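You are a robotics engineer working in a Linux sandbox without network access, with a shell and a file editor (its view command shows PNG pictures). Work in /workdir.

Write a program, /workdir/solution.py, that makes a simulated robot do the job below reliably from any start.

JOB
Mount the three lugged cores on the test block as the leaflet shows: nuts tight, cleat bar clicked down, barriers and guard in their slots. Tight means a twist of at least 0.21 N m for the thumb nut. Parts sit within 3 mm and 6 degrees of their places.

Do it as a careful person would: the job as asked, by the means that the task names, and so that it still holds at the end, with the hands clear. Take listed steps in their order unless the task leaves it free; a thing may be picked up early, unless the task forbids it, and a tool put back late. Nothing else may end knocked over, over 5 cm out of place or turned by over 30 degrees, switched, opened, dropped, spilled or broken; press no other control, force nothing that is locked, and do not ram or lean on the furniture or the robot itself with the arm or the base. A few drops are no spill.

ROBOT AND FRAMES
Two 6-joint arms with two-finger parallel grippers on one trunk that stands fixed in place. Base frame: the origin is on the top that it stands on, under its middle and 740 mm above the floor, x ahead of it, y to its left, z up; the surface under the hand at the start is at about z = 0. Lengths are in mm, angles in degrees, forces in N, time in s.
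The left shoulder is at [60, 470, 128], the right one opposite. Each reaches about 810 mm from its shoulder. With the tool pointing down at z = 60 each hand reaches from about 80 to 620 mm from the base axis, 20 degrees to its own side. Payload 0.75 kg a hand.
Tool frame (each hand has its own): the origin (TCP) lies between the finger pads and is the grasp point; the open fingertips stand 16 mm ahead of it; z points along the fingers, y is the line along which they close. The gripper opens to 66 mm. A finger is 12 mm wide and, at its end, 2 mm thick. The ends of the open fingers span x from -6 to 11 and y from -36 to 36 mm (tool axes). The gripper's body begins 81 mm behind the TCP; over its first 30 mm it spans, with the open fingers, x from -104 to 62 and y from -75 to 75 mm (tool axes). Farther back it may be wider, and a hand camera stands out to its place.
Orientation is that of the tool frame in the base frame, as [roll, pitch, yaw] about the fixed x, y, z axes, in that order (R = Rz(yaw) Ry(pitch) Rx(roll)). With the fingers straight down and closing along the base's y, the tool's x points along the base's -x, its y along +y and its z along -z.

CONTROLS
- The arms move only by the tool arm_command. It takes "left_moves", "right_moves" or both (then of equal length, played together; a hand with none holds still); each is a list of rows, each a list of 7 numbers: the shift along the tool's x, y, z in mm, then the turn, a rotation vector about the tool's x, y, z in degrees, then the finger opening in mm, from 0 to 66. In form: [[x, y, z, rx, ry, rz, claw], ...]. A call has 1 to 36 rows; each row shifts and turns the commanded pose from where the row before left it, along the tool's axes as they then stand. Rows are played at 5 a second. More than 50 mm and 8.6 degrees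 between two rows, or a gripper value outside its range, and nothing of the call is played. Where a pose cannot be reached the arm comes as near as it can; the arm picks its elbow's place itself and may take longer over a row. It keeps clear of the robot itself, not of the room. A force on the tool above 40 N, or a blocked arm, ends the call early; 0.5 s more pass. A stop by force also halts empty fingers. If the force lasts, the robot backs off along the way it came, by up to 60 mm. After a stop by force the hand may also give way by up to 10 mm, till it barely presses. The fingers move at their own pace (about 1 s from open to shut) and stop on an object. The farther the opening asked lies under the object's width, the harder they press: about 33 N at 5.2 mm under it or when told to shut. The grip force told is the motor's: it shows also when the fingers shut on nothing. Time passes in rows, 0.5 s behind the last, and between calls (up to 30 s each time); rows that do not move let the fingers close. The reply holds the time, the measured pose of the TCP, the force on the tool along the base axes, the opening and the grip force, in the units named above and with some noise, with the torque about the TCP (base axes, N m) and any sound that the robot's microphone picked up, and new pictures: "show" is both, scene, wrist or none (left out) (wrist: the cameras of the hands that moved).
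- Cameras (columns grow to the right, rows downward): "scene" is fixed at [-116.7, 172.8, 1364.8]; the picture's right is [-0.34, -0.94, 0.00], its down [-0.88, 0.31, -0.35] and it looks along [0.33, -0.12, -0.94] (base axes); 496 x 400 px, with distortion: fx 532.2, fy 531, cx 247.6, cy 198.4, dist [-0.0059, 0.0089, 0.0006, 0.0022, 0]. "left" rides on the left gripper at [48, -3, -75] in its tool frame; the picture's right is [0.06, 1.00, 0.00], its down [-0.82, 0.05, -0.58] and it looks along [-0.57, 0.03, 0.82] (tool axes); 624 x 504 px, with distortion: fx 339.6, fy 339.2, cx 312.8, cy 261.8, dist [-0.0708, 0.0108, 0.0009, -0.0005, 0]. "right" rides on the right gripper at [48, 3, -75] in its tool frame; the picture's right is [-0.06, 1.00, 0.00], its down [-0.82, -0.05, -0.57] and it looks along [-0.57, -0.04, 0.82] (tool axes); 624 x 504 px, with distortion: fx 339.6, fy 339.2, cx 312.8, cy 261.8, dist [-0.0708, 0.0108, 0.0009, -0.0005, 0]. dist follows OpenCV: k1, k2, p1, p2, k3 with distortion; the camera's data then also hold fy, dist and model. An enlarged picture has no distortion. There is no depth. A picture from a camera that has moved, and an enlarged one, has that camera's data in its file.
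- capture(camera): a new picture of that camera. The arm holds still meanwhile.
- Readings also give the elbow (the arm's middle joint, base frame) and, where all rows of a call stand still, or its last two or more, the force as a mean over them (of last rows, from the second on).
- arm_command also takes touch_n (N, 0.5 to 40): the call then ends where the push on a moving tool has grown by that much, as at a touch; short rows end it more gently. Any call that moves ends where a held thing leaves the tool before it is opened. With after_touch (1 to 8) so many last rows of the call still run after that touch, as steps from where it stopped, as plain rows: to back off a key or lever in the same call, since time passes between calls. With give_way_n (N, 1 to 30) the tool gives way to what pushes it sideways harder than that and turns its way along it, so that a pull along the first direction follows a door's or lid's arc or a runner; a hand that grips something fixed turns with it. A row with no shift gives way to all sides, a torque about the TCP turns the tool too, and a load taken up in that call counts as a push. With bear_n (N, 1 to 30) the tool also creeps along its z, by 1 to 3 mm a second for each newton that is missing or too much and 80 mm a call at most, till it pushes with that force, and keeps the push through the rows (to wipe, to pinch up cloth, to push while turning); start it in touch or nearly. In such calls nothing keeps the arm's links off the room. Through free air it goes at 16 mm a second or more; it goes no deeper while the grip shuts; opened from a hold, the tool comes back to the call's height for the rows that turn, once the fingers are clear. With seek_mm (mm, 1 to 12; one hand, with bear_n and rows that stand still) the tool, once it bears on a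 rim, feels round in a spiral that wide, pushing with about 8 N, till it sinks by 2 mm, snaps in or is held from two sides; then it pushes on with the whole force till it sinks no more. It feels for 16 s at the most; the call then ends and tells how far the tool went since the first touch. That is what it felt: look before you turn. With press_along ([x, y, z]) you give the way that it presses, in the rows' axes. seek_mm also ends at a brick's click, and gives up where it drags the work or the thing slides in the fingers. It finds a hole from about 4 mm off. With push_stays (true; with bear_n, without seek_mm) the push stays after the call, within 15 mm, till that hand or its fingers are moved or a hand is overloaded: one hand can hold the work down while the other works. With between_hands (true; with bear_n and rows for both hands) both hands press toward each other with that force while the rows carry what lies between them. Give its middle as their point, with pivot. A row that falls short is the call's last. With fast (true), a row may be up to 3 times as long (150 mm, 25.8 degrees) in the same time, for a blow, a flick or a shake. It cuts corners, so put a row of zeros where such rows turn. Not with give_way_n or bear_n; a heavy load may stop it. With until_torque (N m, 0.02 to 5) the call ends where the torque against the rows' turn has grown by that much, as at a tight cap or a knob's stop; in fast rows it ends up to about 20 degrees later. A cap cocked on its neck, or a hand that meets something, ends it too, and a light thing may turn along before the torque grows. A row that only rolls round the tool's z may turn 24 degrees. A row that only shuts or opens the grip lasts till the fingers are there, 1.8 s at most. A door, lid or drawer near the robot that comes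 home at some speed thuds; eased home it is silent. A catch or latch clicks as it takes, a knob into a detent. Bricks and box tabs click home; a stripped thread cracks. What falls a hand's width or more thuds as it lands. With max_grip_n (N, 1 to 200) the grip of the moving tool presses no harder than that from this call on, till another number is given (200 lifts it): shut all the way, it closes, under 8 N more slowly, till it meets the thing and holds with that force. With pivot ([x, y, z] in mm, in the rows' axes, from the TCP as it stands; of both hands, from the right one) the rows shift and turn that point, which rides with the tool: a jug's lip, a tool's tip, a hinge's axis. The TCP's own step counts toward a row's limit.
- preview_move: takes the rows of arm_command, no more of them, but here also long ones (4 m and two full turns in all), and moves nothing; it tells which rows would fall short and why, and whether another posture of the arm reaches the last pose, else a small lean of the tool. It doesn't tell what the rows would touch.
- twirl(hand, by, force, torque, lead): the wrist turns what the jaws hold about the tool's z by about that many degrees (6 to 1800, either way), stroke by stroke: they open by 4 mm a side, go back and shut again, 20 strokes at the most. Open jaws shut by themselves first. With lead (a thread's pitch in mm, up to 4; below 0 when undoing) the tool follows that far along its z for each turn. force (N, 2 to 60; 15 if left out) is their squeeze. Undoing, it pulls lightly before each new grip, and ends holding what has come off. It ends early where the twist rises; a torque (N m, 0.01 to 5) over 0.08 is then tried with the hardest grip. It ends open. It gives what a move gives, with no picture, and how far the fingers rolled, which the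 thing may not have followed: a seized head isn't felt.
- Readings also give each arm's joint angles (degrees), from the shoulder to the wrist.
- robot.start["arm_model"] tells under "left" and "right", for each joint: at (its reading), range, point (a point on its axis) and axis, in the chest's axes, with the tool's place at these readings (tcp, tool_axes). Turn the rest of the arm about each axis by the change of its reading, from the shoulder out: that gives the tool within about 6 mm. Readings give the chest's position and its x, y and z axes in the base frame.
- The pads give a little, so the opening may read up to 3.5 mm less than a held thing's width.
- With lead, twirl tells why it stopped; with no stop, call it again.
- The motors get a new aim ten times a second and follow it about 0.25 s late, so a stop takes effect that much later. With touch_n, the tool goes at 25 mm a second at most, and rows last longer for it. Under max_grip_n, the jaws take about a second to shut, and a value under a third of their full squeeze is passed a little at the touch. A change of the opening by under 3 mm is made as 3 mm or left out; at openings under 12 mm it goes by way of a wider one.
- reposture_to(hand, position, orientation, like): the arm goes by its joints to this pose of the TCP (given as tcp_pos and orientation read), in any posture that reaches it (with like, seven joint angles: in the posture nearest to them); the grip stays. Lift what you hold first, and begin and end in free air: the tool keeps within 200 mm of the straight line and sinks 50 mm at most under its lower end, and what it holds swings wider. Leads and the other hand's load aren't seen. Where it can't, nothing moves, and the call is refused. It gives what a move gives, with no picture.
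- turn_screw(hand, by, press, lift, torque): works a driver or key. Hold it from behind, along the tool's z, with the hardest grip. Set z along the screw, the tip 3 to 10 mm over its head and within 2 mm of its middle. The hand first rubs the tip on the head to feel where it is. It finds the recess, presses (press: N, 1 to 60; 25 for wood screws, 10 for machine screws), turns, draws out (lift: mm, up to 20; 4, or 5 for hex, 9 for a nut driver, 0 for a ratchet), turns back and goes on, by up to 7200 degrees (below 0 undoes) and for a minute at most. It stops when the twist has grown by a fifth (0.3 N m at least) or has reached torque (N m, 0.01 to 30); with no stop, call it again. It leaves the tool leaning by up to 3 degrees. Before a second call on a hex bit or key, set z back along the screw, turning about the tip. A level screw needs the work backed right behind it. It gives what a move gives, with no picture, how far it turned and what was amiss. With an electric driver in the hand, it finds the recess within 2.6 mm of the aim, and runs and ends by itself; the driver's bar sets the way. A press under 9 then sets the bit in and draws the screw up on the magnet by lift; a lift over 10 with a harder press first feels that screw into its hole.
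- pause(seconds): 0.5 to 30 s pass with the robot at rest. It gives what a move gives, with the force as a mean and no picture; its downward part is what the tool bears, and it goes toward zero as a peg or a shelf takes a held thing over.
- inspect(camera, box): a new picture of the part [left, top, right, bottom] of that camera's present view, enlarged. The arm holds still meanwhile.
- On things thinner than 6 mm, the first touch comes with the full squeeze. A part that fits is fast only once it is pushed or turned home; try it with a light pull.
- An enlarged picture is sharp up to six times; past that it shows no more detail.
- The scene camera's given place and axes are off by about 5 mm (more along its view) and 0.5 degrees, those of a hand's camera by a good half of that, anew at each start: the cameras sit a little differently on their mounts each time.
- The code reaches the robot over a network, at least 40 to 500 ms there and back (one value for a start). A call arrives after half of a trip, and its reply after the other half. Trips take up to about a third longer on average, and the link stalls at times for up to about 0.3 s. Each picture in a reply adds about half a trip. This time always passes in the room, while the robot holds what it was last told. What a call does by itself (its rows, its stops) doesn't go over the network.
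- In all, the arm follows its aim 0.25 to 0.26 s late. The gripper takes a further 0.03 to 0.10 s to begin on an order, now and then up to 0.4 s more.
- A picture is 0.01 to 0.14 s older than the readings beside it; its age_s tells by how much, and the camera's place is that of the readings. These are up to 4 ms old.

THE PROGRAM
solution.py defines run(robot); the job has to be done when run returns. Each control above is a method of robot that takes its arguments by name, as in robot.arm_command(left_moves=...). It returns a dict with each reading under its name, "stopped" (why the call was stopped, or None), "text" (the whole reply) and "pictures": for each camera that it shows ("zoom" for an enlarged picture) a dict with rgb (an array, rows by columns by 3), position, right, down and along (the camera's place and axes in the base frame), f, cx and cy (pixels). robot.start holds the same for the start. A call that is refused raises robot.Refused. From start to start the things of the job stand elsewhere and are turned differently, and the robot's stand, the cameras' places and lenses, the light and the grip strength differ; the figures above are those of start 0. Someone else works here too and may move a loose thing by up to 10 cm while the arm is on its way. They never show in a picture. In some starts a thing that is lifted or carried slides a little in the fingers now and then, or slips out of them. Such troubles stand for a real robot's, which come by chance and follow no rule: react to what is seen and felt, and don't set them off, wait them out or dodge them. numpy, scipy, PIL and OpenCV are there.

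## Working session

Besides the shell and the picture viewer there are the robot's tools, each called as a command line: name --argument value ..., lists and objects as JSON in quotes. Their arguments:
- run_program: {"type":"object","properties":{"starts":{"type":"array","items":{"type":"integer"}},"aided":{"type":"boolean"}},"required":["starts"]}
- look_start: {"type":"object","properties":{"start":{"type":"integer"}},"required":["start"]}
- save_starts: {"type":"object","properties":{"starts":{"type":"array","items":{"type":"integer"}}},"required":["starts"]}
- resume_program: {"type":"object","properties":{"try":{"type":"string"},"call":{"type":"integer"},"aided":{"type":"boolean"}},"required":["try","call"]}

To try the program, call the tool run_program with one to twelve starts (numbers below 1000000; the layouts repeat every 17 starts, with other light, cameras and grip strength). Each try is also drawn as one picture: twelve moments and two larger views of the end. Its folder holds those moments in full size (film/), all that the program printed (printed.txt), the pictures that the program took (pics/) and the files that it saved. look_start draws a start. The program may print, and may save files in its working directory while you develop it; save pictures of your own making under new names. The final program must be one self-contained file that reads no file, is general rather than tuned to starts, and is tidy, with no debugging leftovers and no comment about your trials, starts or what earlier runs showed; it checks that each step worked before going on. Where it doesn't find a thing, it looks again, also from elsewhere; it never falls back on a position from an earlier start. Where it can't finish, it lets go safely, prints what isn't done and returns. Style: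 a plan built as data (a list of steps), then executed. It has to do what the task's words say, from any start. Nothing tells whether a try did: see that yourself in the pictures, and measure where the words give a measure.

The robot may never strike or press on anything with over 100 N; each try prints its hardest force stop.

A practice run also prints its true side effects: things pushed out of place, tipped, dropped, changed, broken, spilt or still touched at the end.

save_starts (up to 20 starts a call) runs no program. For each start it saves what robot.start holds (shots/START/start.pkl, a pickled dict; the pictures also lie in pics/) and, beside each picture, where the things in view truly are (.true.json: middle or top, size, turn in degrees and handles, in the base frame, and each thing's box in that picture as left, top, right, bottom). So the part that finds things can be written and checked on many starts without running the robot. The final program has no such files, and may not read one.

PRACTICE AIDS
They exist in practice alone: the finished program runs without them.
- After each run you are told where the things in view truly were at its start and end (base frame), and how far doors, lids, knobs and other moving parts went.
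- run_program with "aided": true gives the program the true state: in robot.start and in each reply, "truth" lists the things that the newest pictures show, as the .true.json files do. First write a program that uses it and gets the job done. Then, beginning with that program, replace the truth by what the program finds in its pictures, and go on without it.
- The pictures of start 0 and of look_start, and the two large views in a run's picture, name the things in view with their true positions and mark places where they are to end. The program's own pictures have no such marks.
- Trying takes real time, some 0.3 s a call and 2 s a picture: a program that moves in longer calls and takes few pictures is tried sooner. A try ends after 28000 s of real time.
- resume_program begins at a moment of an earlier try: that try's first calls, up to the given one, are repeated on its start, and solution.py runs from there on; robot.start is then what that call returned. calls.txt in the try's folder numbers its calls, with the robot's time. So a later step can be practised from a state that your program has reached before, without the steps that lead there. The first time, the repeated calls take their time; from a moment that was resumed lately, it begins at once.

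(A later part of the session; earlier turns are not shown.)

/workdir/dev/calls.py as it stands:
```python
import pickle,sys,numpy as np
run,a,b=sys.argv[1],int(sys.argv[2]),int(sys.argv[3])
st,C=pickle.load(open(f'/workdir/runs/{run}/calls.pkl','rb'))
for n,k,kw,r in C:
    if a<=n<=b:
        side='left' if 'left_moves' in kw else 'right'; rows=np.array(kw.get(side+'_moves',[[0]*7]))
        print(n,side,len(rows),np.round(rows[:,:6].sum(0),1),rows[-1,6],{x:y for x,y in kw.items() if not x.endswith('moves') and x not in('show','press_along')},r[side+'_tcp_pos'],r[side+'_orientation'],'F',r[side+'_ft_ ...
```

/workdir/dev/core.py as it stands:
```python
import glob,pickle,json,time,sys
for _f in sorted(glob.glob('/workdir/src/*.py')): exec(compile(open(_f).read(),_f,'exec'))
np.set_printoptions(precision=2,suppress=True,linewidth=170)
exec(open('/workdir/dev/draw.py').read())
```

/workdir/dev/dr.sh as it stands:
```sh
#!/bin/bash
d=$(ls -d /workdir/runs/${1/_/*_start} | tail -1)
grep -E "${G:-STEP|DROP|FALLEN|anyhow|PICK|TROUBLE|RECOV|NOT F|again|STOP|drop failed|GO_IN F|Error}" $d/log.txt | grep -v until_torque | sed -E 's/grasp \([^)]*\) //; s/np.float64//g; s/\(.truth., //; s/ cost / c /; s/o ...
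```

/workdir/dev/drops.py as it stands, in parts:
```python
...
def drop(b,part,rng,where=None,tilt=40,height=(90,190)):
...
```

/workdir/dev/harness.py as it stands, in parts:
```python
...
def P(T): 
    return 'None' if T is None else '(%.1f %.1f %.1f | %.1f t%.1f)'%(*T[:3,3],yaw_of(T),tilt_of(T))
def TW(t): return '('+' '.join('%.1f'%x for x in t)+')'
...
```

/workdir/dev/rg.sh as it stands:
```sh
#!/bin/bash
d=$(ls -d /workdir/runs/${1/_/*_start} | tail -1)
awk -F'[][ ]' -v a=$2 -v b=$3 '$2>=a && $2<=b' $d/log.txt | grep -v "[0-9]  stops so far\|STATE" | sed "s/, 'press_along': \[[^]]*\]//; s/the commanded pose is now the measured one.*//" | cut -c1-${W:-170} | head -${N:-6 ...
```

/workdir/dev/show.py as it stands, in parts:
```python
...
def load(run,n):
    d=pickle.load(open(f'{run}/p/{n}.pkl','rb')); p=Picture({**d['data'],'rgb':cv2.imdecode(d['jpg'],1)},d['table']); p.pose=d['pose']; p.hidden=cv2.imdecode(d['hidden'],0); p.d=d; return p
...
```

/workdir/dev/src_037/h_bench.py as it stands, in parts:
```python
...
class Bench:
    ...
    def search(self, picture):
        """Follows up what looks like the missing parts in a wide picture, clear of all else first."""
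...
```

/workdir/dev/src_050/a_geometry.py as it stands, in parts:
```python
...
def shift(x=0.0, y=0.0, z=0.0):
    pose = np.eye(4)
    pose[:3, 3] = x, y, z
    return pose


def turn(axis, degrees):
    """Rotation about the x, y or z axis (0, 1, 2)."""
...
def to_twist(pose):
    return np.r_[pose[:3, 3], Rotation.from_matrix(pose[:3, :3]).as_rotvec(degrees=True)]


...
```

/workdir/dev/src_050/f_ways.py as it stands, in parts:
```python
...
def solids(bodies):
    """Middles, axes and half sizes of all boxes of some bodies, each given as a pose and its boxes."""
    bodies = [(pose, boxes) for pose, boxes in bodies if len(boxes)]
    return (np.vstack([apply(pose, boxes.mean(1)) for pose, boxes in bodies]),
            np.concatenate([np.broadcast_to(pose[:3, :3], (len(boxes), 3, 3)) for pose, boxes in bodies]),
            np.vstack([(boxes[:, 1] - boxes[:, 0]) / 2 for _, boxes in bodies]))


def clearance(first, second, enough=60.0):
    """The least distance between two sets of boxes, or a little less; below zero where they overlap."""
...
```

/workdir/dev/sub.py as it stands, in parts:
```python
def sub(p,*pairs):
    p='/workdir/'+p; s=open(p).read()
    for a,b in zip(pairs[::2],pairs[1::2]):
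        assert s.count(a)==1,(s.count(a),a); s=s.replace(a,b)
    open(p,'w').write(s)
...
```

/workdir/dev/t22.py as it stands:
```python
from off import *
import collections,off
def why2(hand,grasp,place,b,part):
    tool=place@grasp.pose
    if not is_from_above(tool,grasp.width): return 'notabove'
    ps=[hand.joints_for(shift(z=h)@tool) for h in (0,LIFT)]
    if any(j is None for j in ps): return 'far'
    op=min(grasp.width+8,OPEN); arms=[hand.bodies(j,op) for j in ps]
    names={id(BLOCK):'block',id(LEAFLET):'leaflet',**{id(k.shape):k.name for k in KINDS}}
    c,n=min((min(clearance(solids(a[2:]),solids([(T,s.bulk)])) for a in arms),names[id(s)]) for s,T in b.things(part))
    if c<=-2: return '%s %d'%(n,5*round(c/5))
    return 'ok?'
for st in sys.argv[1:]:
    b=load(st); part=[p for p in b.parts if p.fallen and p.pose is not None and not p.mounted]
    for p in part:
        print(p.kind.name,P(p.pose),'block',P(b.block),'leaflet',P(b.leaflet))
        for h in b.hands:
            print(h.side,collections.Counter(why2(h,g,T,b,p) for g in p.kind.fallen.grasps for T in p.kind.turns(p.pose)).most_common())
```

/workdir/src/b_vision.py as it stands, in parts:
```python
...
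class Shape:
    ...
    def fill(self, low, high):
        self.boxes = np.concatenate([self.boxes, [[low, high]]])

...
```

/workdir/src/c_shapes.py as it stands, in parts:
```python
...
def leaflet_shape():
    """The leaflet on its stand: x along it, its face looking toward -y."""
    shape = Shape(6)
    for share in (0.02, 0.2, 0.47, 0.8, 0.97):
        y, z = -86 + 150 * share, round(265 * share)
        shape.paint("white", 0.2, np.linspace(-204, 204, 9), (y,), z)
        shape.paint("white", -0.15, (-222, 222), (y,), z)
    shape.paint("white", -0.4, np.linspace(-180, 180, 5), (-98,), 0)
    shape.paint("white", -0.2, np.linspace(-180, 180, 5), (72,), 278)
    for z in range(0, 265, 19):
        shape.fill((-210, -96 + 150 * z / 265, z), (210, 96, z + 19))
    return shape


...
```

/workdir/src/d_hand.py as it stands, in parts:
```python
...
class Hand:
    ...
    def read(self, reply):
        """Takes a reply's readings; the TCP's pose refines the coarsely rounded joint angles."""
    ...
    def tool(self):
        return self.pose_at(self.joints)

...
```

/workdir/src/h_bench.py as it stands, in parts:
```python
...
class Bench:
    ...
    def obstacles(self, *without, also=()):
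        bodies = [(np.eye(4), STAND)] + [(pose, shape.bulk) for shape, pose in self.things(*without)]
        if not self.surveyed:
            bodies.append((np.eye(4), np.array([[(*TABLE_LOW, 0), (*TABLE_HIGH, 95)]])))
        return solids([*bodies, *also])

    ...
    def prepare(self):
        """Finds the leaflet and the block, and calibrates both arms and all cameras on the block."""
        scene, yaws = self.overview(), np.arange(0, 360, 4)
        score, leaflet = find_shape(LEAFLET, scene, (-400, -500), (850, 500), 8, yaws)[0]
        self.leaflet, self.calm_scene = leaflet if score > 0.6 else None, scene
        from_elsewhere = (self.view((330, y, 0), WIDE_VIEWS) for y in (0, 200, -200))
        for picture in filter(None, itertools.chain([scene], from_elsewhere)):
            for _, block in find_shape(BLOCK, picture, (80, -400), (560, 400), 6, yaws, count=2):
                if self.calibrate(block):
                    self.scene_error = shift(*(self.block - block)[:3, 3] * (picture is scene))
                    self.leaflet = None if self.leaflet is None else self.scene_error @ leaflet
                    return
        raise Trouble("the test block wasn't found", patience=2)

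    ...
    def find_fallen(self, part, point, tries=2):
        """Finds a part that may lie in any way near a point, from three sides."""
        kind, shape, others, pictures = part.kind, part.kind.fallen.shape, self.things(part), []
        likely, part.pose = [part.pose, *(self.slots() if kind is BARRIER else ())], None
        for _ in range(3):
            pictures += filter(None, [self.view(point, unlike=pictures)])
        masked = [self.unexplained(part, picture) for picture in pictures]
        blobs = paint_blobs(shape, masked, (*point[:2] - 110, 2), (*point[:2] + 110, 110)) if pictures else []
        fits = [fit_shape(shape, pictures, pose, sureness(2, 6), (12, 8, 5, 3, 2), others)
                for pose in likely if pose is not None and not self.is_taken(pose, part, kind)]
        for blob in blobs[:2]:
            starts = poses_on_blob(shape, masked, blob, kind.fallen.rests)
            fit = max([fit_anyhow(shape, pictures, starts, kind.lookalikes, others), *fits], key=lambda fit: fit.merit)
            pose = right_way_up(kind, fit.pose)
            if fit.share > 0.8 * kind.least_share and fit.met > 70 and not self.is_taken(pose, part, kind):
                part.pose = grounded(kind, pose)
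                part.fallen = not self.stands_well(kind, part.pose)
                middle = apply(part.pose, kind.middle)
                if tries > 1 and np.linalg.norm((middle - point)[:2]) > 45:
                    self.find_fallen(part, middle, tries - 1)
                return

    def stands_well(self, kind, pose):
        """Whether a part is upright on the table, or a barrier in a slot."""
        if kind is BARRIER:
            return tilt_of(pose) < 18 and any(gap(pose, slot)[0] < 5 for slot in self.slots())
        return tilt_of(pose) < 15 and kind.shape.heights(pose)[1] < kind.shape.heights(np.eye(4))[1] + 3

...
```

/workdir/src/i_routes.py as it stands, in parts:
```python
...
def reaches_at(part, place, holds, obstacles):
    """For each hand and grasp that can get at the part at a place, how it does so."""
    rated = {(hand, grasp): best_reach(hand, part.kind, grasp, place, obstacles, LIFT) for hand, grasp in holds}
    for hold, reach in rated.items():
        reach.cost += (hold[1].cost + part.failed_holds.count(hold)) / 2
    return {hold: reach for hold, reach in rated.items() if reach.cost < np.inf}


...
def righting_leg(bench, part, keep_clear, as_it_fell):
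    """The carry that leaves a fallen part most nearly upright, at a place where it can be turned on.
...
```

View /workdir/v/a.png

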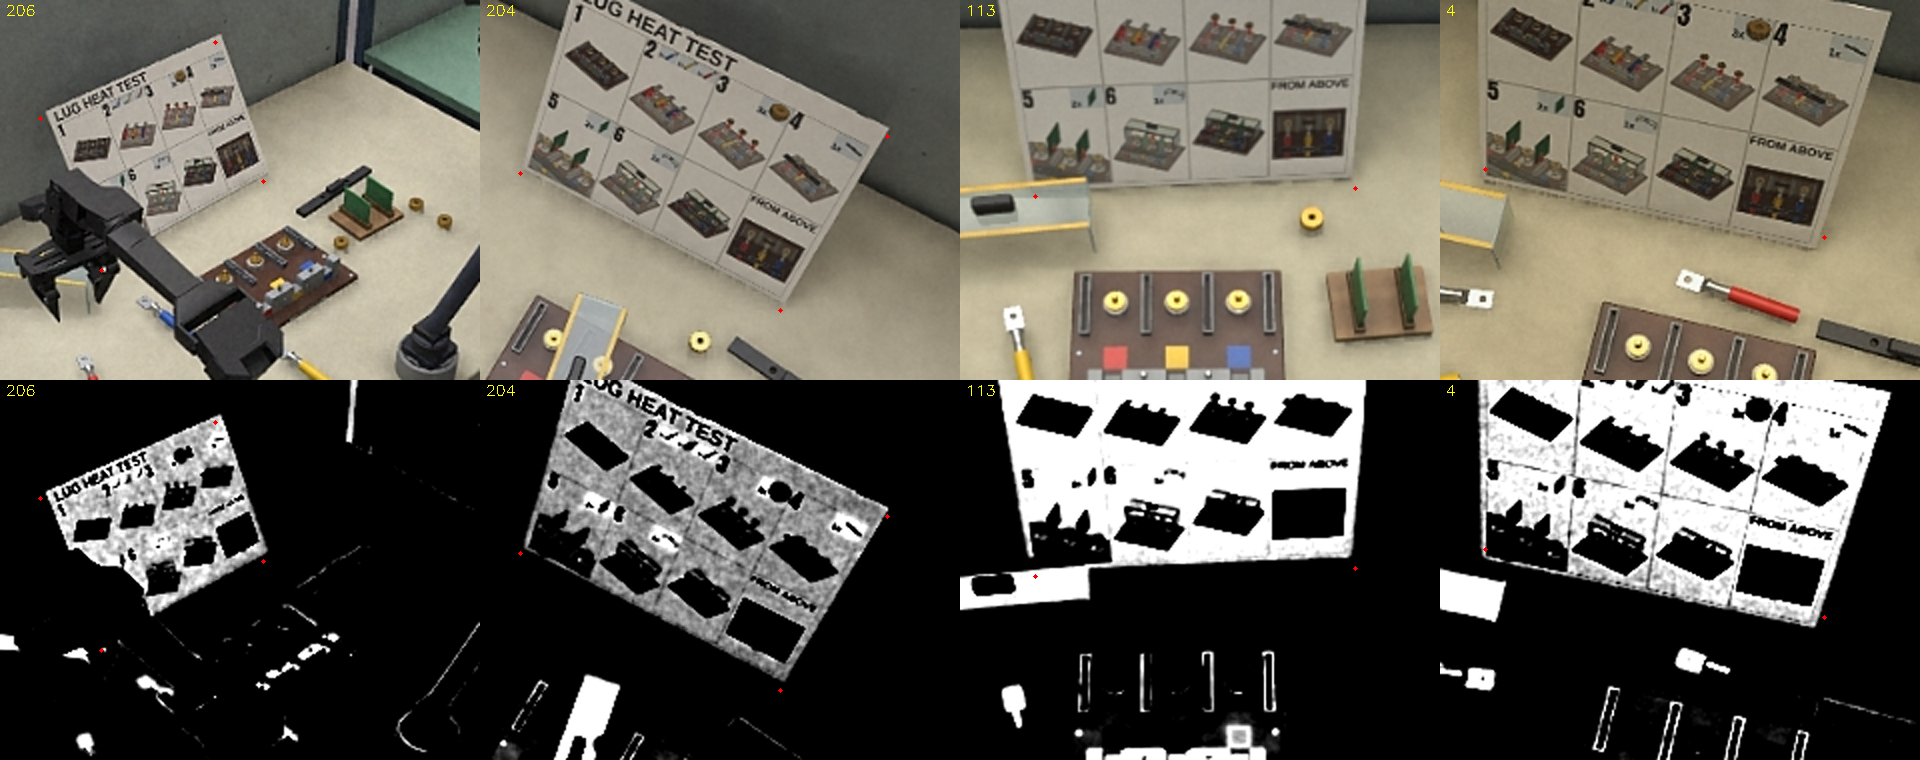

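```bash
cd /workdir; cp -r src dev/src_062; cat > /tmp/e.py <<'E'
exec(open('/workdir/dev/sub.py').read())
sub('src/c_shapes.py','''    for z in range(0, 265, 19):
        shape.fill((-210, -96 + 150 * z / 265, z), (210, 96, z + 19))
''','''    for low, high in itertools.pairwise(265 * np.linspace(0, 1, 16) ** 1.3):
        shape.fill((-210, -96 + 150 * low / 265, low), (210, 96, high))
''')
sub('src/h_bench.py','leaflet if score > 0.6 else None','leaflet if score > 0.35 else None',
'''                part.fallen = not self.stands_well(kind, part.pose)
''','''                part.fallen = not self.stands_well(kind, part.pose)
                self.set_leaflet_behind(part)
''',
'''    def stands_well(self''','''    def set_leaflet_behind(self, part):
        """The leaflet's place is known only roughly, but it can't be where a part was seen to lie."""
        body = solids([(part.pose, part.kind.shape.boxes)])
        poses = [] if self.leaflet is None else [self.leaflet @ shift(y=y) for y in range(0, 25, 2)]
        self.leaflet = next((pose for pose in poses if clearance(body, solids([(pose, LEAFLET.bulk)])) > 1),
                            self.leaflet)

    def stands_well(self''')
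E
python3 /tmp/e.py; python3 dev/build.py dev; cd dev; cat > t23.py <<'E'
exec(open('t22.py').read().split('for st in')[0])
import time
b=load('062_start2024/state_3.pkl'); p=min([p for p in b.parts if p.kind is NUT],key=lambda p:gap(p.pose,shift(466,115))[0])
p.pose=shift(509.1,113.5,18.9)@turn(2,145.6)@turn(0,175.8); p.fallen=True
b.set_leaflet_behind(p)
print(P(b.block),P(b.leaflet))
obs=b.obstacles(p); picks=reaches_at(p,p.pose,list(itertools.product(b.hands,p.kind.fallen.grasps)),obs)
print(len(picks))
for (h,g),r in sorted(picks.items(),key=lambda i:i[1].cost)[:8]: print(h.side,g.width,'%.1f'%r.cost,TW(to_twist(g.pose)),TW(r.tool[:3,2]),TW(r.tool[:3,1]),r.opening)
t=time.time(); leg=righting_leg(b,p,(),True); print(time.time()-t,leg.hand.side,leg.grasp.width,leg.pick.cost,leg.drop.cost,P(leg.drop.place),TW(leg.pick.tool[:3,2]),TW(leg.pick.tool[:3,1]))
E
python3 t23.py 2>&1 | cut -c1-300 | tail -20
```

```text
(273 49 0 | -90 t0) (627 108 0 | -89 t0)
90
left 29 0.8 (8.5 0.0 -0.8 0.0 -52.5 0.0) (0.8 0.1 -0.6) (-0.0 1.0 0.1) 51
left 29 0.8 (-8.5 0.0 -0.8 79.6 -0.0 161.4) (0.8 0.1 -0.6) (-0.0 1.0 0.1) 51
left 29 0.8 (7.1 0.0 -1.8 0.0 -45.0 0.0) (0.7 0.1 -0.7) (-0.0 1.0 0.1) 51
left 29 0.8 (-7.1 0.0 -1.8 68.9 -0.0 166.3) (0.7 0.1 -0.7) (-0.0 1.0 0.1) 51
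left 29 0.8 (5.5 0.0 -2.6 0.0 -37.5 0.0) (0.6 0.1 -0.8) (-0.0 1.0 0.1) 51
left 29 0.8 (-5.5 0.0 -2.6 57.9 -0.0 170.4) (0.6 0.1 -0.8) (-0.0 1.0 0.1) 51
left 29 0.8 (3.9 0.0 -3.3 0.0 -30.0 0.0) (0.5 0.1 -0.8) (-0.0 1.0 0.1) 51
left 29 0.8 (-3.9 0.0 -3.3 46.6 -0.0 173.9) (0.5 0.1 -0.8) (-0.0 1.0 0.1) 51
34.568185567855835 left 29 1.763312695975463 0.2530931933360362 (450 9 14 | 90 t90) (0.7 0.1 -0.7) (-0.0 1.0 0.1)
```

```bash
cd /workdir/dev; cat > t25.py <<'E'
exec(open('t22.py').read().split('for st in')[0])
b=load('062_start2024/state_3.pkl'); p=min([p for p in b.parts if p.kind is NUT],key=lambda p:gap(p.pose,shift(466,115))[0])
p.pose=shift(509.1,113.5,18.9)@turn(2,145.6)@turn(0,175.8); p.fallen=True
LEAFLET.boxes=np.array([[(-210, -96 + 150 * z / 265, z), (210, 96, z + 19)] for z in range(0,265,19)])
obs=b.obstacles(p); picks=reaches_at(p,p.pose,list(itertools.product(b.hands,p.kind.fallen.grasps)),obs)
print(len(picks))
try:
    leg=righting_leg(b,p,(),True); print(leg.hand.side,leg.grasp.width,leg.pick.cost,leg.drop.cost,P(leg.drop.place),TW(leg.pick.tool[:3,2]),TW(leg.pick.tool[:3,1]))
except Trouble as t: print(t)
E
python3 t25.py 2>&1 | cut -c1-300 | tail; cd ..; python3 dev/calls.py 062_start2024 236 243 | cut -c1-200; grep -n STATE runs/062_start2024/log.txt | head; cat dev/slips.py | head -40
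```

```text
4
left 18 9.140792302183268 2.000702438046188 (330 280 18 | 0 t180) (0.3 0.1 -1.0) (0.0 -1.0 -0.1)
236 left 3 [0. 0. 0. 0. 0. 0.] 0.0 {} [465.7, 115.8, 18.9] [-179.1, -1.4, 19.4] F [1.4, -3.9, 4.4] T [0.11, -0.01, -0.05] w 26.2 
237 left 3 [  3.6   5.1 -23.8  -1.8   1.   -0.1] 0.0 {} [465.0, 116.5, 23.1] [-178.5, -1.1, 19.4] F [1.4, -1.9, -7.0] T [-0.07, -0.09, 0.08] w 26.2 
238 left 9 [  1.9   0.1 -49.4  -0.2   0.2  -0.2] 0.0 {} [466.4, 116.3, 74.6] [-178.9, -1.6, 19.6] F [2.4, -1.4, 0.6] T [0.0, 0.1, -0.02] w 0.0 stopped in row 9 (left hand): the held thing left the too
239 left 3 [0. 0. 0. 0. 0. 0.] 51.0 {} [466.3, 116.3, 74.6] [-178.9, -1.6, 19.6] F [2.6, -1.9, 0.5] T [-0.03, 0.11, 0.0] w 50.6 
240 left 11 [  2.6   1.  -49.9   0.4  -0.2  -0.3] 51.0 {} [466.6, 115.6, 127.6] [-178.7, -1.5, 19.9] F [-13.2, 11.5, -3.4] T [-0.03, -0.14, -0.01] w 50.6 
241 left 34 [ 394.9 -174.5 -127.9    1.4    2.  -156.6] 51.0 {} [277.7, 492.8, 266.8] [178.0, -0.8, 176.0] F [6.1, 0.3, 4.4] T [0.12, 0.04, -0.1] w 50.6 
242 left 2 [ 6.1  1.4 -2.1  0.1 -0.6 -2.5] 51.0 {} [272.0, 495.0, 269.8] [178.1, -0.1, 178.4] F [6.2, -1.0, 3.5] T [0.14, -0.12, -0.13] w 50.6 
16:[30 94] STATE 0
67:[145 352] STATE 1
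93:[187 425] STATE 2
113:[222 480] STATE 3
"""experiment: the real job, with a forced slip in the chosen steps"""
SLIP=[None]; RNG=[None]; CHOSEN=[range(10)]; SPAN=[(10,48)]
_play=Hand.play
def play(self,rows,**o):
    if self.held and SLIP[0] is not None and not o and self.opening==0:
        if SLIP[0]<len(rows):
            k=SLIP[0]; SLIP[0]=None; w=min(self.width+8,66); part=self.held[0]
            rs=[[*map(float,r),0.] for r in rows[:k]]+[[*map(float,r),w] for r in rows[k:k+3]]+[[0]*6+[w]]*2
            self.read(self.robot.arm_command(**{f'{self.side}_moves':rs[:36]},show='none')); log('DROP',part.kind.name,P(self.tool@self.held[1]))
            self.read(self.robot.arm_command(**{f'{self.side}_moves':[[0]*6+[w]]*3},show='none'))
            self.held=None; self.opening=w; raise Trouble(f"the {part.kind.name} slipped out of the fingers")
        SLIP[0]-=len(rows)
    return _play(self,rows,**o)
Hand.play=play
def _arm(b,step):
    i=[s is step for s in PLAN].index(True); seed=int(abs(b.block[0,3])*1000)%100000
    SLIP[0]=int(np.random.default_rng(seed+i).integers(*SPAN[0])) if i in CHOSEN[0] else None
ON_STEP.append(_arm)
wrap_fn('bring',before=lambda b,part,place,k=(): save_state(b,f'b{REC.n}') if part.fallen else None)
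```

```bash
cd /workdir; G="STEP|DROP|FALLEN|PICK|TROUBLE|STOP|spot|CHECK|check" W=170 N=50 dev/dr.sh 062_2018 150 330
```

```text
162  CHECK blue core (0 0 0 -0 -0 0.2) 60 75
162 STEP thumb nut tight on the red core
166  CHECK red core (0 1 0 0 -0 -0.0) 92 99
166 PICK thumb nut right c 0 2 (409 -130 0 | -41 t0.0) -> (366 125 43 | -149 t0.0) 
202 TROUBLE in check : the thumb nut doesn't sit in its place
202 STEP thumb nut tight on the red core
207 spot thumb nut (364 125 44 | -149 t0.5) -> None [(10, 66), (8, 12), (6, 12), (5, 14), (8, 12), (12, 25)]
209 spot thumb nut (541 324 0 | 3 t0.0) -> None [(4, 54), (0, 23), (0, 18), (4, 54), (4, 39), (4, 54), (4, 54)]
211 spot thumb nut (252 44 0 | -2 t0.0) -> None [(0, 0), (9, 10), (11, 21), (6, 9), (9, 10), (6, 12)]
213 spot thumb nut (312 48 0 | -2 t0.0) -> None [(3, 11), (0, 4), (3, 5), (0, 7), (1, 9), (4, 23)]
217 spot thumb nut (541 382 0 | 3 t0.0) -> None [(0, 66), (0, 66), (0, 67), (0, 66), (0, 66)]
219 spot thumb nut (348 92 0 | -1 t0.0) -> None [(8, 17), (6, 17), (6, 17), (3, 18), (7, 17), (8, 26)]
221 spot thumb nut (296 60 0 | 2 t0.0) -> None [(10, 36), (2, 9), (0, 0), (3, 37), (10, 36), (11, 34), (13, 42)]
229 FALLEN thumb nut (349 92 16.0) -> (346 111 32 | -15 t125.3) True [])
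229 PICK thumb nut left c 2 0 (346 111 32 | 98 t125.3) -> (285 272 14 | -120 t90.0) RELAY
257 FALLEN thumb nut (290 280 14.7) -> (287 275 14 | -174 t90.5) True [])
259 TROUBLE in check : the red core doesn't sit in its place
259 STEP red core on its stud
263 spot red core (304 125 32 | -89 t1.1) -> None [(72, 99), (29, 40), (29, 82), (17, 45), (15, 87), (73, 99), (73, 99), (73, 99), (66, 102)]
265 spot red core (317 122 0 | -89 t0.0) -> None [(0, 42), (26, 39), (27, 83), (15, 34), (20, 77), (26, 39), (27, 41), (27, 39), (18, 37)]
267 spot red core (253 120 0 | 92 t0.0) -> None [(26, 83), (17, 81), (17, 27), (15, 80), (12, 38), (17, 27), (18, 27), (18, 27), (17, 27)]
271 spot red core (308 108 0 | -91 t0.0) -> None [(29, 39), (27, 41), (26, 83), (4, 52), (7, 79), (29, 39), (29, 39), (20, 40), (29, 39)]
273 spot red core (244 109 0 | 89 t0.0) -> None [(18, 81), (16, 80), (16, 26), (15, 86), (13, 44), (17, 27), (17, 27), (17, 27), (17, 27)]
280 FALLEN red core (271 109 16.0) -> (303 127 38 | -87 t7.3) True [])
280 PICK red core left c 0 0 (303 127 38 | -87 t7.3) -> (130 280 -0 | -90 t0.0) RELAY
306 FALLEN red core (129 279 7.7) -> (130 280 -0 | -90 t1.0) False [])
306 PICK red core left c 0 0 (130 280 0 | -90 t0.0) -> (303 125 32 | -89 t0.0) 
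```

```bash
cd /workdir; W=190 N=40 dev/rg.sh 062_2018 166 203; python3 dev/calls.py 062_start2018 186 203 | cut -c1-190; ls runs/062_start2018/p | tr '\n' ' ' | cut -c1-1500
```

```text
[166 364]  CHECK red core (0.6 1.1 0.0 0.1 -0.6 -0.0) 92 99
[166 364] PICK thumb nut right grasp (7.8 0.0 19.8 -0.0 -140.0 -0.0) cost 0.9 2.2 open 51 51 (409.4 -130.9 0.0 | -41.9 t0.0) -> (366.6 125.3 43.0 | -149.9 t0.0) 
[169 404]  part (-0.4 -0.4 -0.7 -0.2 0.5 0.0) 66 66
[171 406]  part (-0.2 -0.1 -0.3 -0.1 0.7 -0.0) 64 66
[174 411]  settled 2 el 74 (0.3 0.3 -0.0) (-0.2 -0.1 0.5)
[176 414]  lowered -0.5 True F [2.0, 0.6, 3.7]
[180 420]  hold (-0.3 -0.1 -0.8 0.9 2.3 -0.3) 50 53 w 26.2
[183 431]  hold (-0.3 -0.1 -0.8 0.9 2.3 -0.3) 51 52 w 26.2
[183 431]    block (0.2 0.1 0.4 0.0 -0.0 -0.0) 108 118 part off (0.3 0.3 56.5 0.1 -0.2 0.3)
[185 434]  hold (-0.3 -0.1 -0.8 0.9 2.3 -0.3) 50 52 w 26.2
[185 434]    block (-0.1 -0.3 0.5 0.0 -0.1 -0.0) 99 99 part off (-0.2 1.3 16.8 -0.1 0.1 -0.2)
[187 435]  hold (-0.3 -0.1 -0.8 0.9 2.3 -0.3) 50 52 w 26.2
[187 435]    block (0.0 -0.1 0.3 -0.0 -0.1 0.0) 100 101 part off (-0.0 0.5 9.8 -0.1 0.1 -0.4)
[195 449]  settled 8 el 46 (-0.7 -0.1 -1.4) (-0.0 -0.8 -0.4)
[197 452]  lowered 1.6 True F [-0.5, -4.9, 3.4]
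[198 452]  hold (-0.3 -0.1 -0.8 0.9 2.3 -0.3) 51 52 w 26.2
[198 452]    block (-0.0 -0.2 0.3 -0.0 -0.1 -0.0) 102 102 part off (0.6 -1.7 1.1 0.1 -0.4 0.4)
[198 452]  GO_IN True (0.6 -1.7 1.1 0.1 -0.4 0.4) F [-0.5, -4.9, 3.4]
[202 458] TROUBLE in check : the thumb nut doesn't sit in its place
[202 458] STEP thumb nut tight on the red core
186 right 3 [-4.7 -1.2  5.3  0.1 -0.1 -0.3] 0.0 {} [359.1, 126.5, 75.3] [-179.3, -38.9, 28.8] F [1.8, 2.4, 3.1] T [-0.15, 0.12, -0.01] w 26.2 
188 right 5 [-3.2 -0.4  2.3  0.1 -0.4 -0.3] 0.0 {} [359.6, 126.4, 71.9] [-179.4, -38.3, 29.2] F [0.7, 1.2, 2.9] T [-0.14, 0.0, -0.02] w 26.2 
189 right 5 [-0.1 -0.4 -0.1  0.   0.   0. ] 0.0 {} [357.4, 127.0, 68.9] [-179.6, -38.1, 29.7] F [2.5, 5.6, 2.6] T [-0.13, 0.11, -0.01] w 26.2 
190 right 5 [ 2.3  0.5 -1.4  0.   0.   0. ] 0.0 {} [359.8, 127.5, 73.2] [-179.5, -38.3, 29.6] F [2.6, 3.4, 2.8] T [-0.14, 0.1, 0.0] w 26.2 
191 right 5 [ 0.7 -0.1 -1.4  0.   0.   0. ] 0.0 {} [359.5, 125.7, 69.3] [-179.9, -37.9, 29.8] F [4.6, 9.1, 1.6] T [-0.17, 0.1, 0.0] w 26.2 
192 right 5 [ 0.2 -0.7  0.1  0.   0.   0. ] 0.0 {} [359.5, 126.9, 71.1] [-179.7, -38.1, 29.7] F [2.4, 5.0, 2.6] T [-0.17, 0.11, 0.01] w 26.2 
193 right 5 [ 1.1 -0.3 -1.4  0.   0.   0. ] 0.0 {} [359.1, 125.5, 68.9] [-180.0, -37.8, 29.9] F [4.3, 9.6, 0.9] T [-0.17, 0.11, 0.0] w 26.2 
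194 right 5 [ 0.2 -0.7  0.3  0.   0.   0. ] 0.0 {} [360.0, 126.4, 72.9] [-179.7, -38.0, 29.8] F [3.5, 7.4, 1.8] T [-0.15, 0.14, -0.03] w 26.2 
195 right 5 [-0.6 -0.5  0.3  0.   0.   0. ] 0.0 {} [358.6, 127.1, 71.7] [-179.8, -38.0, 29.8] F [4.0, 6.5, 1.5] T [-0.17, 0.1, -0.05] w 26.2 
196 right 3 [-4.3  0.2  5.1  0.   0.   0. ] 0.0 {} [357.7, 128.0, 68.7] [-179.5, -38.3, 29.6] F [0.7, 3.5, 3.2] T [-0.17, 0.14, -0.06] w 26.2 
197 right 3 [-2.3  0.1  2.9  0.   0.   0. ] 0.0 {} [357.6, 128.1, 66.6] [-179.6, -38.4, 29.8] F [-0.5, -4.9, 3.4] T [-0.18, 0.09, -0.03] w 26.2 
199 right 3 [0. 0. 0. 0. 0. 0.] 51.0 {} [357.3, 127.6, 64.3] [-179.8, -38.1, 29.8] F [-4.4, -12.5, 2.5] T [0.02, -0.11, 0.1] w 51.1 
200 right 11 [ 53.8  -2.3 -62.1   1.1   2.1   0.6] 51.0 {} [357.7, 128.7, 125.7] [-179.5, -38.7, 29.9] F [-0.2, -2.2, -5.6] T [0.14, -0.13, -0.01] w 51.1 
201 right 3 [0. 0. 0. 0. 0. 0.] 66.0 {} [358.2, 129.8, 128.6] [-179.2, -39.3, 30.0] F [9.5, 24.0, 1.1] T [-0.16, 0.12, 0.03] w 66.0 
203 right 35 [ 550.8  347.9 -107.8  -43.4    4.9  184.3] 66.0 {} [319.1, -471.5, 276.5] [-175.7, 2.5, -161.1] F [7.2, 1.1, 4.1] T [-0.09, -0.06, 0.1] w 66.0 
0.pkl 10.pkl 105.pkl 107.pkl 109.pkl 111.pkl 12.pkl 120.pkl 124.pkl 128.pkl 130.pkl 14.pkl 140.pkl 142.pkl 144.pkl 146.pkl 158.pkl 16.pkl 162.pkl 166.pkl 169.pkl 171.pkl 180.pkl 183.pkl 185.pkl 187.pkl 19.pkl 198.pkl 202.pkl 207.pkl 209.pkl 21.pkl 211.pkl 213.pkl 215.pkl 217.pkl 219.pkl 221.pkl 223.pkl 226.pkl 229.pkl 23.pkl 231.pkl 233.pkl 244.pkl 25.pkl 253.pkl 255.pkl 257.pkl 259.pkl 263.pkl 265.pkl 267.pkl 269.pkl 27.pkl 271.pkl 273.pkl 275.pkl 277.pkl 280.pkl 282.pkl 284.pkl 29.pkl 293.pkl 302.pkl 304.pkl 306.pkl 308.pkl 310.pkl 320.pkl 322.pkl 324.pkl 326.pkl 333.pkl 337.pkl 34.pkl 341.pkl 343.pkl 345.pkl 354.pkl 364.pkl 366.pkl 368.pkl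 37.pkl 370.pkl 372.pkl 382.pkl 384.pkl 386.pkl 388.pkl 39.pkl 396.pkl 400.pkl 403.pkl 41.pkl 43.pkl 46.pkl 479.pkl 48.pkl 483.pkl 486.pkl 488.pkl 499.pkl 5.pkl 50.pkl 501.pkl 503.pkl 505.pkl 512.pkl 516.pkl 521.pkl 53.pkl 55.pkl 57.pkl 598.pkl 60.pkl 602.pkl 604.pkl 606.pkl 618.pkl 62.pkl 620.pkl 622.pkl 624.pkl 630.pkl 634.pkl 637.pkl 7.pkl 721.pkl 725.pkl 727.pkl 737.pkl 739.pkl 74.pkl 741.pkl 743.pkl 757.pkl 76.pkl 761.pkl 765.pkl 767.pkl 777.pkl 78.pkl 780.pkl 782.pkl 784.pkl 787.pkl 80.pkl 807.pkl 811.pkl 816.pkl 818.pkl 827.pkl 829.pkl 831.pkl 833.pkl 836.pkl 848.pkl 852.pkl 857.pkl 859.pkl 86.pkl 861.pkl 863.pkl 873.pkl 875.pkl 877.pkl 879.pkl 882.pkl 890.pkl 894.pkl 90.pkl 94.pkl 96.pkl s126.pkl s164.pkl s205.pkl s261.pkl s3.pkl s32.pkl s339.pkl s481.pkl s600.pkl s723.pkl s763.pkl s814.pkl s855.pkl s92.pkl 
```

```bash
cd /workdir/dev; python3 show.py 062_2018 187 n=3 s=2 && echo ok
```

```text
ok
```

View /workdir/v/a.png

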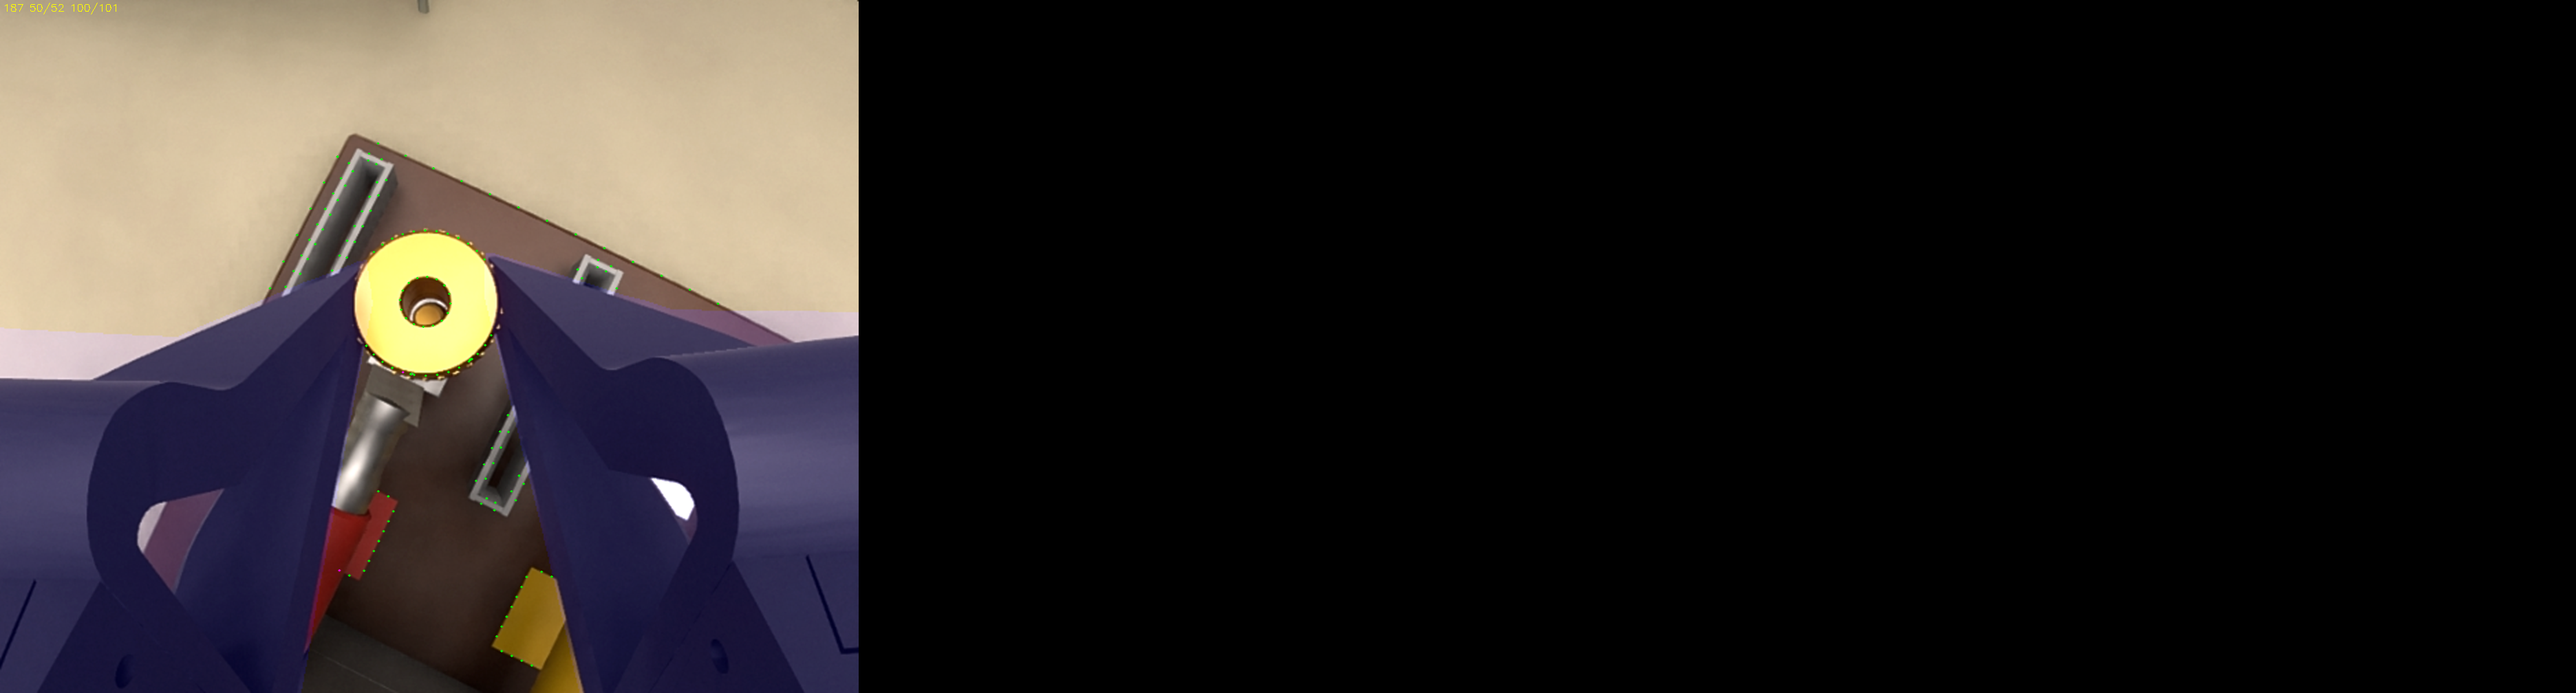

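```bash
cd /workdir/dev; cat goins.py; cat > goins2.py <<'E'
import re,glob,numpy as np,sys
rows=[]
for f in sorted(glob.glob('/workdir/runs/0*/log.txt')):
    if int(f.split('/')[-2][:3])<40: continue
    L=open(f).read().split('\n'); step=''; relay=False; st=''
    for i,l in enumerate(L):
        if ' STEP ' in l: step=l
        if ' PICK ' in l: relay='RELAY' in l; pick=l
        if 'settled' in l: st=l
        if 'GO_IN' in l and 'thumb nut' in pick and not relay and 'nut' in step:
            v=[float(x) for x in re.search(r'\(([^)]*)\)',l).group(1).split()]
            nxt=next((m for m in L[i+1:i+6] if 'CHECK' in m or 'TROUBLE' in m or 'GO_IN' in m),'')
            rows.append((round(np.hypot(*v[:2]),1),v[2],f.split('/')[-2],l.split(']')[0],'True' in l,st.split('settled')[-1][:32],nxt.split(']')[-1][:60]))
print(len(rows)); a=np.array([r[0] for r in rows]); print(np.percentile(a,[50,75,90,95,99]))
for r in sorted(rows,reverse=True)[:22]: print(r)
print()
for r in sorted(rows,key=lambda r:-r[1])[:8]: print(r)
E
python3 goins2.py
```

```text
import glob,re,collections,sys
import numpy as np
rows=[]
for f in sorted(glob.glob('/workdir/runs/*/log.txt')):
    r=f.split('/')[-2]
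    if int(r[:3])<int(sys.argv[1]): continue
    cur=None
    for l in open(f):
        m=re.match(r'\[(\d+) \d+\] (.*)',l)
        if not m: continue
        b=m[2]
        if b.startswith('PICK'):
            cur=None if 'RELAY' in b else dict(run=r[:3]+'_'+r[9:],n=int(m[1]),kind=re.match(r'PICK (.*?) (left|right)',b)[1].split()[-1],hand=re.search('left|right',b)[0],grasp=re.search(r'grasp (\(.*?\))',b)[1],cost=re.search(r'cost (\S+ \S+)',b)[1],k=0)
        elif cur and 'settled' in b: cur['el']=int(re.search(r'el (\d+)',b)[1])
        elif cur and 'GO_IN' in b:
            if cur['k']==0: rows.append({**cur,'ok':'True' in b,'off':re.search(r'\(.*?\)',b)[0]})
            cur['k']+=1
for k in ('core','nut','bar','barrier','guard'):
    rs=[r for r in rows if r['kind']==k]
    print(k,len(rs),'missed',sum(not r['ok'] for r in rs),[(lo,sum(not r['ok'] for r in rs if lo<=r['el']<hi),sum(1 for r in rs if lo<=r['el']<hi)) for lo,hi in ((0,45),(45,60),(60,75),(75,100),(100,125),(125,180))])
    for r in rs:
        if not r['ok'] and k in sys.argv[2:]: print('   ',r['run'],r['n'],r['hand'],r['el'],r['grasp'],r['cost'],r['off'])
197
[0.2   0.3   0.5   0.6   1.852]
(np.float64(17.3), -0.2, '043_start44', '[403 985', False, ' 3 el 82 (0.1 0.0 0.7) (-0.3 -0.', '')
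(np.float64(3.1), 3.5, '049_start116', '[221 533', False, ' 6 el 128 (0.7 0.3 0.8) (-0.4 0.', '')
(np.float64(1.8), 1.1, '062_start2018', '[198 452', True, ' 8 el 46 (-0.7 -0.1 -1.4) (-0.0 ', " TROUBLE in check : the thumb nut doesn't sit in its place")
(np.float64(1.2), 2.4, '041_start7', '[333 758', True, ' 5 el 107 (0.6 0.4 -0.5) (-0.2 0', '  CHECK thumb nut (-0.1 0.3 0.2 -0.9 -0.1 -0.0) 48 59')
(np.float64(1.1), 1.2, '058_start232', '[794 1792', True, ' 2 el 118 (-0.0 -0.2 0.6) (0.1 0', '  CHECK thumb nut (0.1 0.1 0.4 0.0 0.3 0.0) 59 74')
(np.float64(1.0), 0.3, '043_start22', '[204 399', True, ' 6 el 137 (0.6 -0.1 0.4) (-0.5 0', '  CHECK thumb nut (-0.2 0.5 0.2 0.5 0.3 -0.0) 55 66')
(np.float64(0.9), -1.2, '043_start44', '[416 1005', True, ' 5 el 74 (0.1 -0.5 -0.9) (-0.6 -', " TROUBLE in check : the thumb nut doesn't sit in its place")
(np.float64(0.8), 0.7, '059_start2017', '[212 454', True, ' 2 el 122 (0.1 -0.5 -0.1) (0.1 -', '  CHECK thumb nut (-0.0 0.1 0.2 -0.5 0.3 0.0) 61 78')
(np.float64(0.7), 0.4, '043_start44', '[299 635', True, ' 2 el 71 (-0.4 0.2 0.4) (-0.2 0.', '  CHECK thumb nut (-0.1 -0.1 0.3 1.2 0.1 -0.0) 47 66')
(np.float64(0.6), 0.6, '048_start112', '[346 954', True, ' 4 el 75 (0.1 0.1 -0.1) (-0.7 -0', '  CHECK thumb nut (-0.2 -0.2 0.6 1.0 0.5 -0.0) 49 78')
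(np.float64(0.6), 0.5, '062_start2026', '[240 621', True, ' 2 el 103 (-0.1 -0.2 -0.4) (-0.3', '  CHECK thumb nut (0.1 0.3 0.3 0.5 -0.2 -0.0) 58 66')
(np.float64(0.5), 1.4, '059_start2011', '[565 1354', True, ' 5 el 49 (0.1 0.2 0.3) (-0.1 -0.', '  CHECK thumb nut (0.0 0.3 0.3 1.0 0.1 -0.0) 66 66')
(np.float64(0.5), 1.1, '059_start2016', '[249 530', True, ' 3 el 73 (0.3 0.4 -0.5) (-0.0 0.', '  CHECK thumb nut (-0.3 -0.2 0.4 -0.8 1.1 -0.0) 66 66')
(np.float64(0.5), 1.0, '048_start110', '[433 1223', True, ' 2 el 71 (-0.4 0.4 -0.4) (0.3 0.', '  CHECK thumb nut (0.0 0.0 1.3 0.6 -0.1 0.0) 63 66')
(np.float64(0.5), 0.9, '047_start104', '[316 912', True, ' 5 el 51 (-0.5 -0.0 -1.2) (0.1 0', '  CHECK thumb nut (0.0 0.1 0.3 -0.3 -0.3 0.0) 62 67')
(np.float64(0.5), 0.9, '046_start27', '[455 1173', True, ' 4 el 93 (0.2 -0.6 -0.4) (-0.3 0', '  CHECK thumb nut (0.4 1.0 1.7 1.0 -0.3 0.0) 42 52')
(np.float64(0.5), 0.8, '059_start2017', '[434 1207', True, ' 5 el 61 (0.0 0.3 0.7) (0.3 0.4 ', '  CHECK thumb nut (0.0 0.3 0.4 -0.4 -0.5 -0.0) 58 67')
(np.float64(0.5), 0.7, '046_start44', '[431 1044', True, ' 3 el 84 (0.1 0.0 -0.4) (-0.0 -0', '  CHECK thumb nut (-0.2 -0.3 0.6 0.3 0.3 0.0) 54 78')
(np.float64(0.5), 0.5, '058_start228', '[653 1952', True, ' 2 el 52 (-0.4 0.2 -0.6) (0.0 0.', '  CHECK thumb nut (0.1 0.1 0.8 0.2 -0.3 -0.0) 61 66')
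(np.float64(0.5), 0.5, '047_start102', '[335 740', True, ' 7 el 52 (0.2 0.0 -0.1) (-0.3 -0', '  CHECK thumb nut (-0.1 0.7 1.6 2.1 0.2 -0.0) 58 66')
(np.float64(0.5), 0.2, '062_start2020', '[325 813', True, ' 6 el 89 (0.3 -0.1 0.3) (-0.2 0.', '  CHECK thumb nut (0.1 0.4 0.0 0.1 -0.4 -0.0) 63 66')
(np.float64(0.4), 1.2, '046_start61', '[284 627', True, ' 5 el 59 (0.0 0.6 0.6) (0.3 0.2 ', '  CHECK thumb nut (-0.0 -0.3 0.5 -0.9 0.1 -0.0) 66 66')

(np.float64(3.1), 3.5, '049_start116', '[221 533', False, ' 6 el 128 (0.7 0.3 0.8) (-0.4 0.', '')
(np.float64(1.2), 2.4, '041_start7', '[333 758', True, ' 5 el 107 (0.6 0.4 -0.5) (-0.2 0', '  CHECK thumb nut (-0.1 0.3 0.2 -0.9 -0.1 -0.0) 48 59')
(np.float64(0.2), 2.4, '047_start107', '[426 1115', False, ' 5 el 52 (0.3 -0.4 -0.9) (-0.3 -', '')
(np.float64(0.2), 1.7, '049_start113', '[290 723', True, ' 2 el 48 (0.1 0.3 -0.2) (0.0 0.0', '  CHECK thumb nut (-0.1 0.3 1.1 0.8 0.0 -0.0) 62 66')
(np.float64(0.1), 1.5, '051_start209', '[1173 3086', True, ' 5 el 53 (0.0 -0.2 -0.3) (-0.3 -', '  CHECK thumb nut (0.1 0.3 0.8 0.5 0.0 0.0) 66 66')
(np.float64(0.2), 1.4, '047_start107', '[437 1128', True, ' 3 el 44 (0.4 -0.2 -0.3) (-0.2 -', '  CHECK thumb nut (0.1 -0.2 0.1 -0.5 -0.2 0.0) 65 66')
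(np.float64(0.5), 1.4, '059_start2011', '[565 1354', True, ' 5 el 49 (0.1 0.2 0.3) (-0.1 -0.', '  CHECK thumb nut (0.0 0.3 0.3 1.0 0.1 -0.0) 66 66')
(np.float64(0.1), 1.4, '059_start2015', '[395 770', True, ' 8 el 82 (-0.4 -0.4 0.0) (0.3 -0', '  CHECK thumb nut (-0.0 -0.1 0.4 -0.3 0.2 -0.0) 66 66')
```

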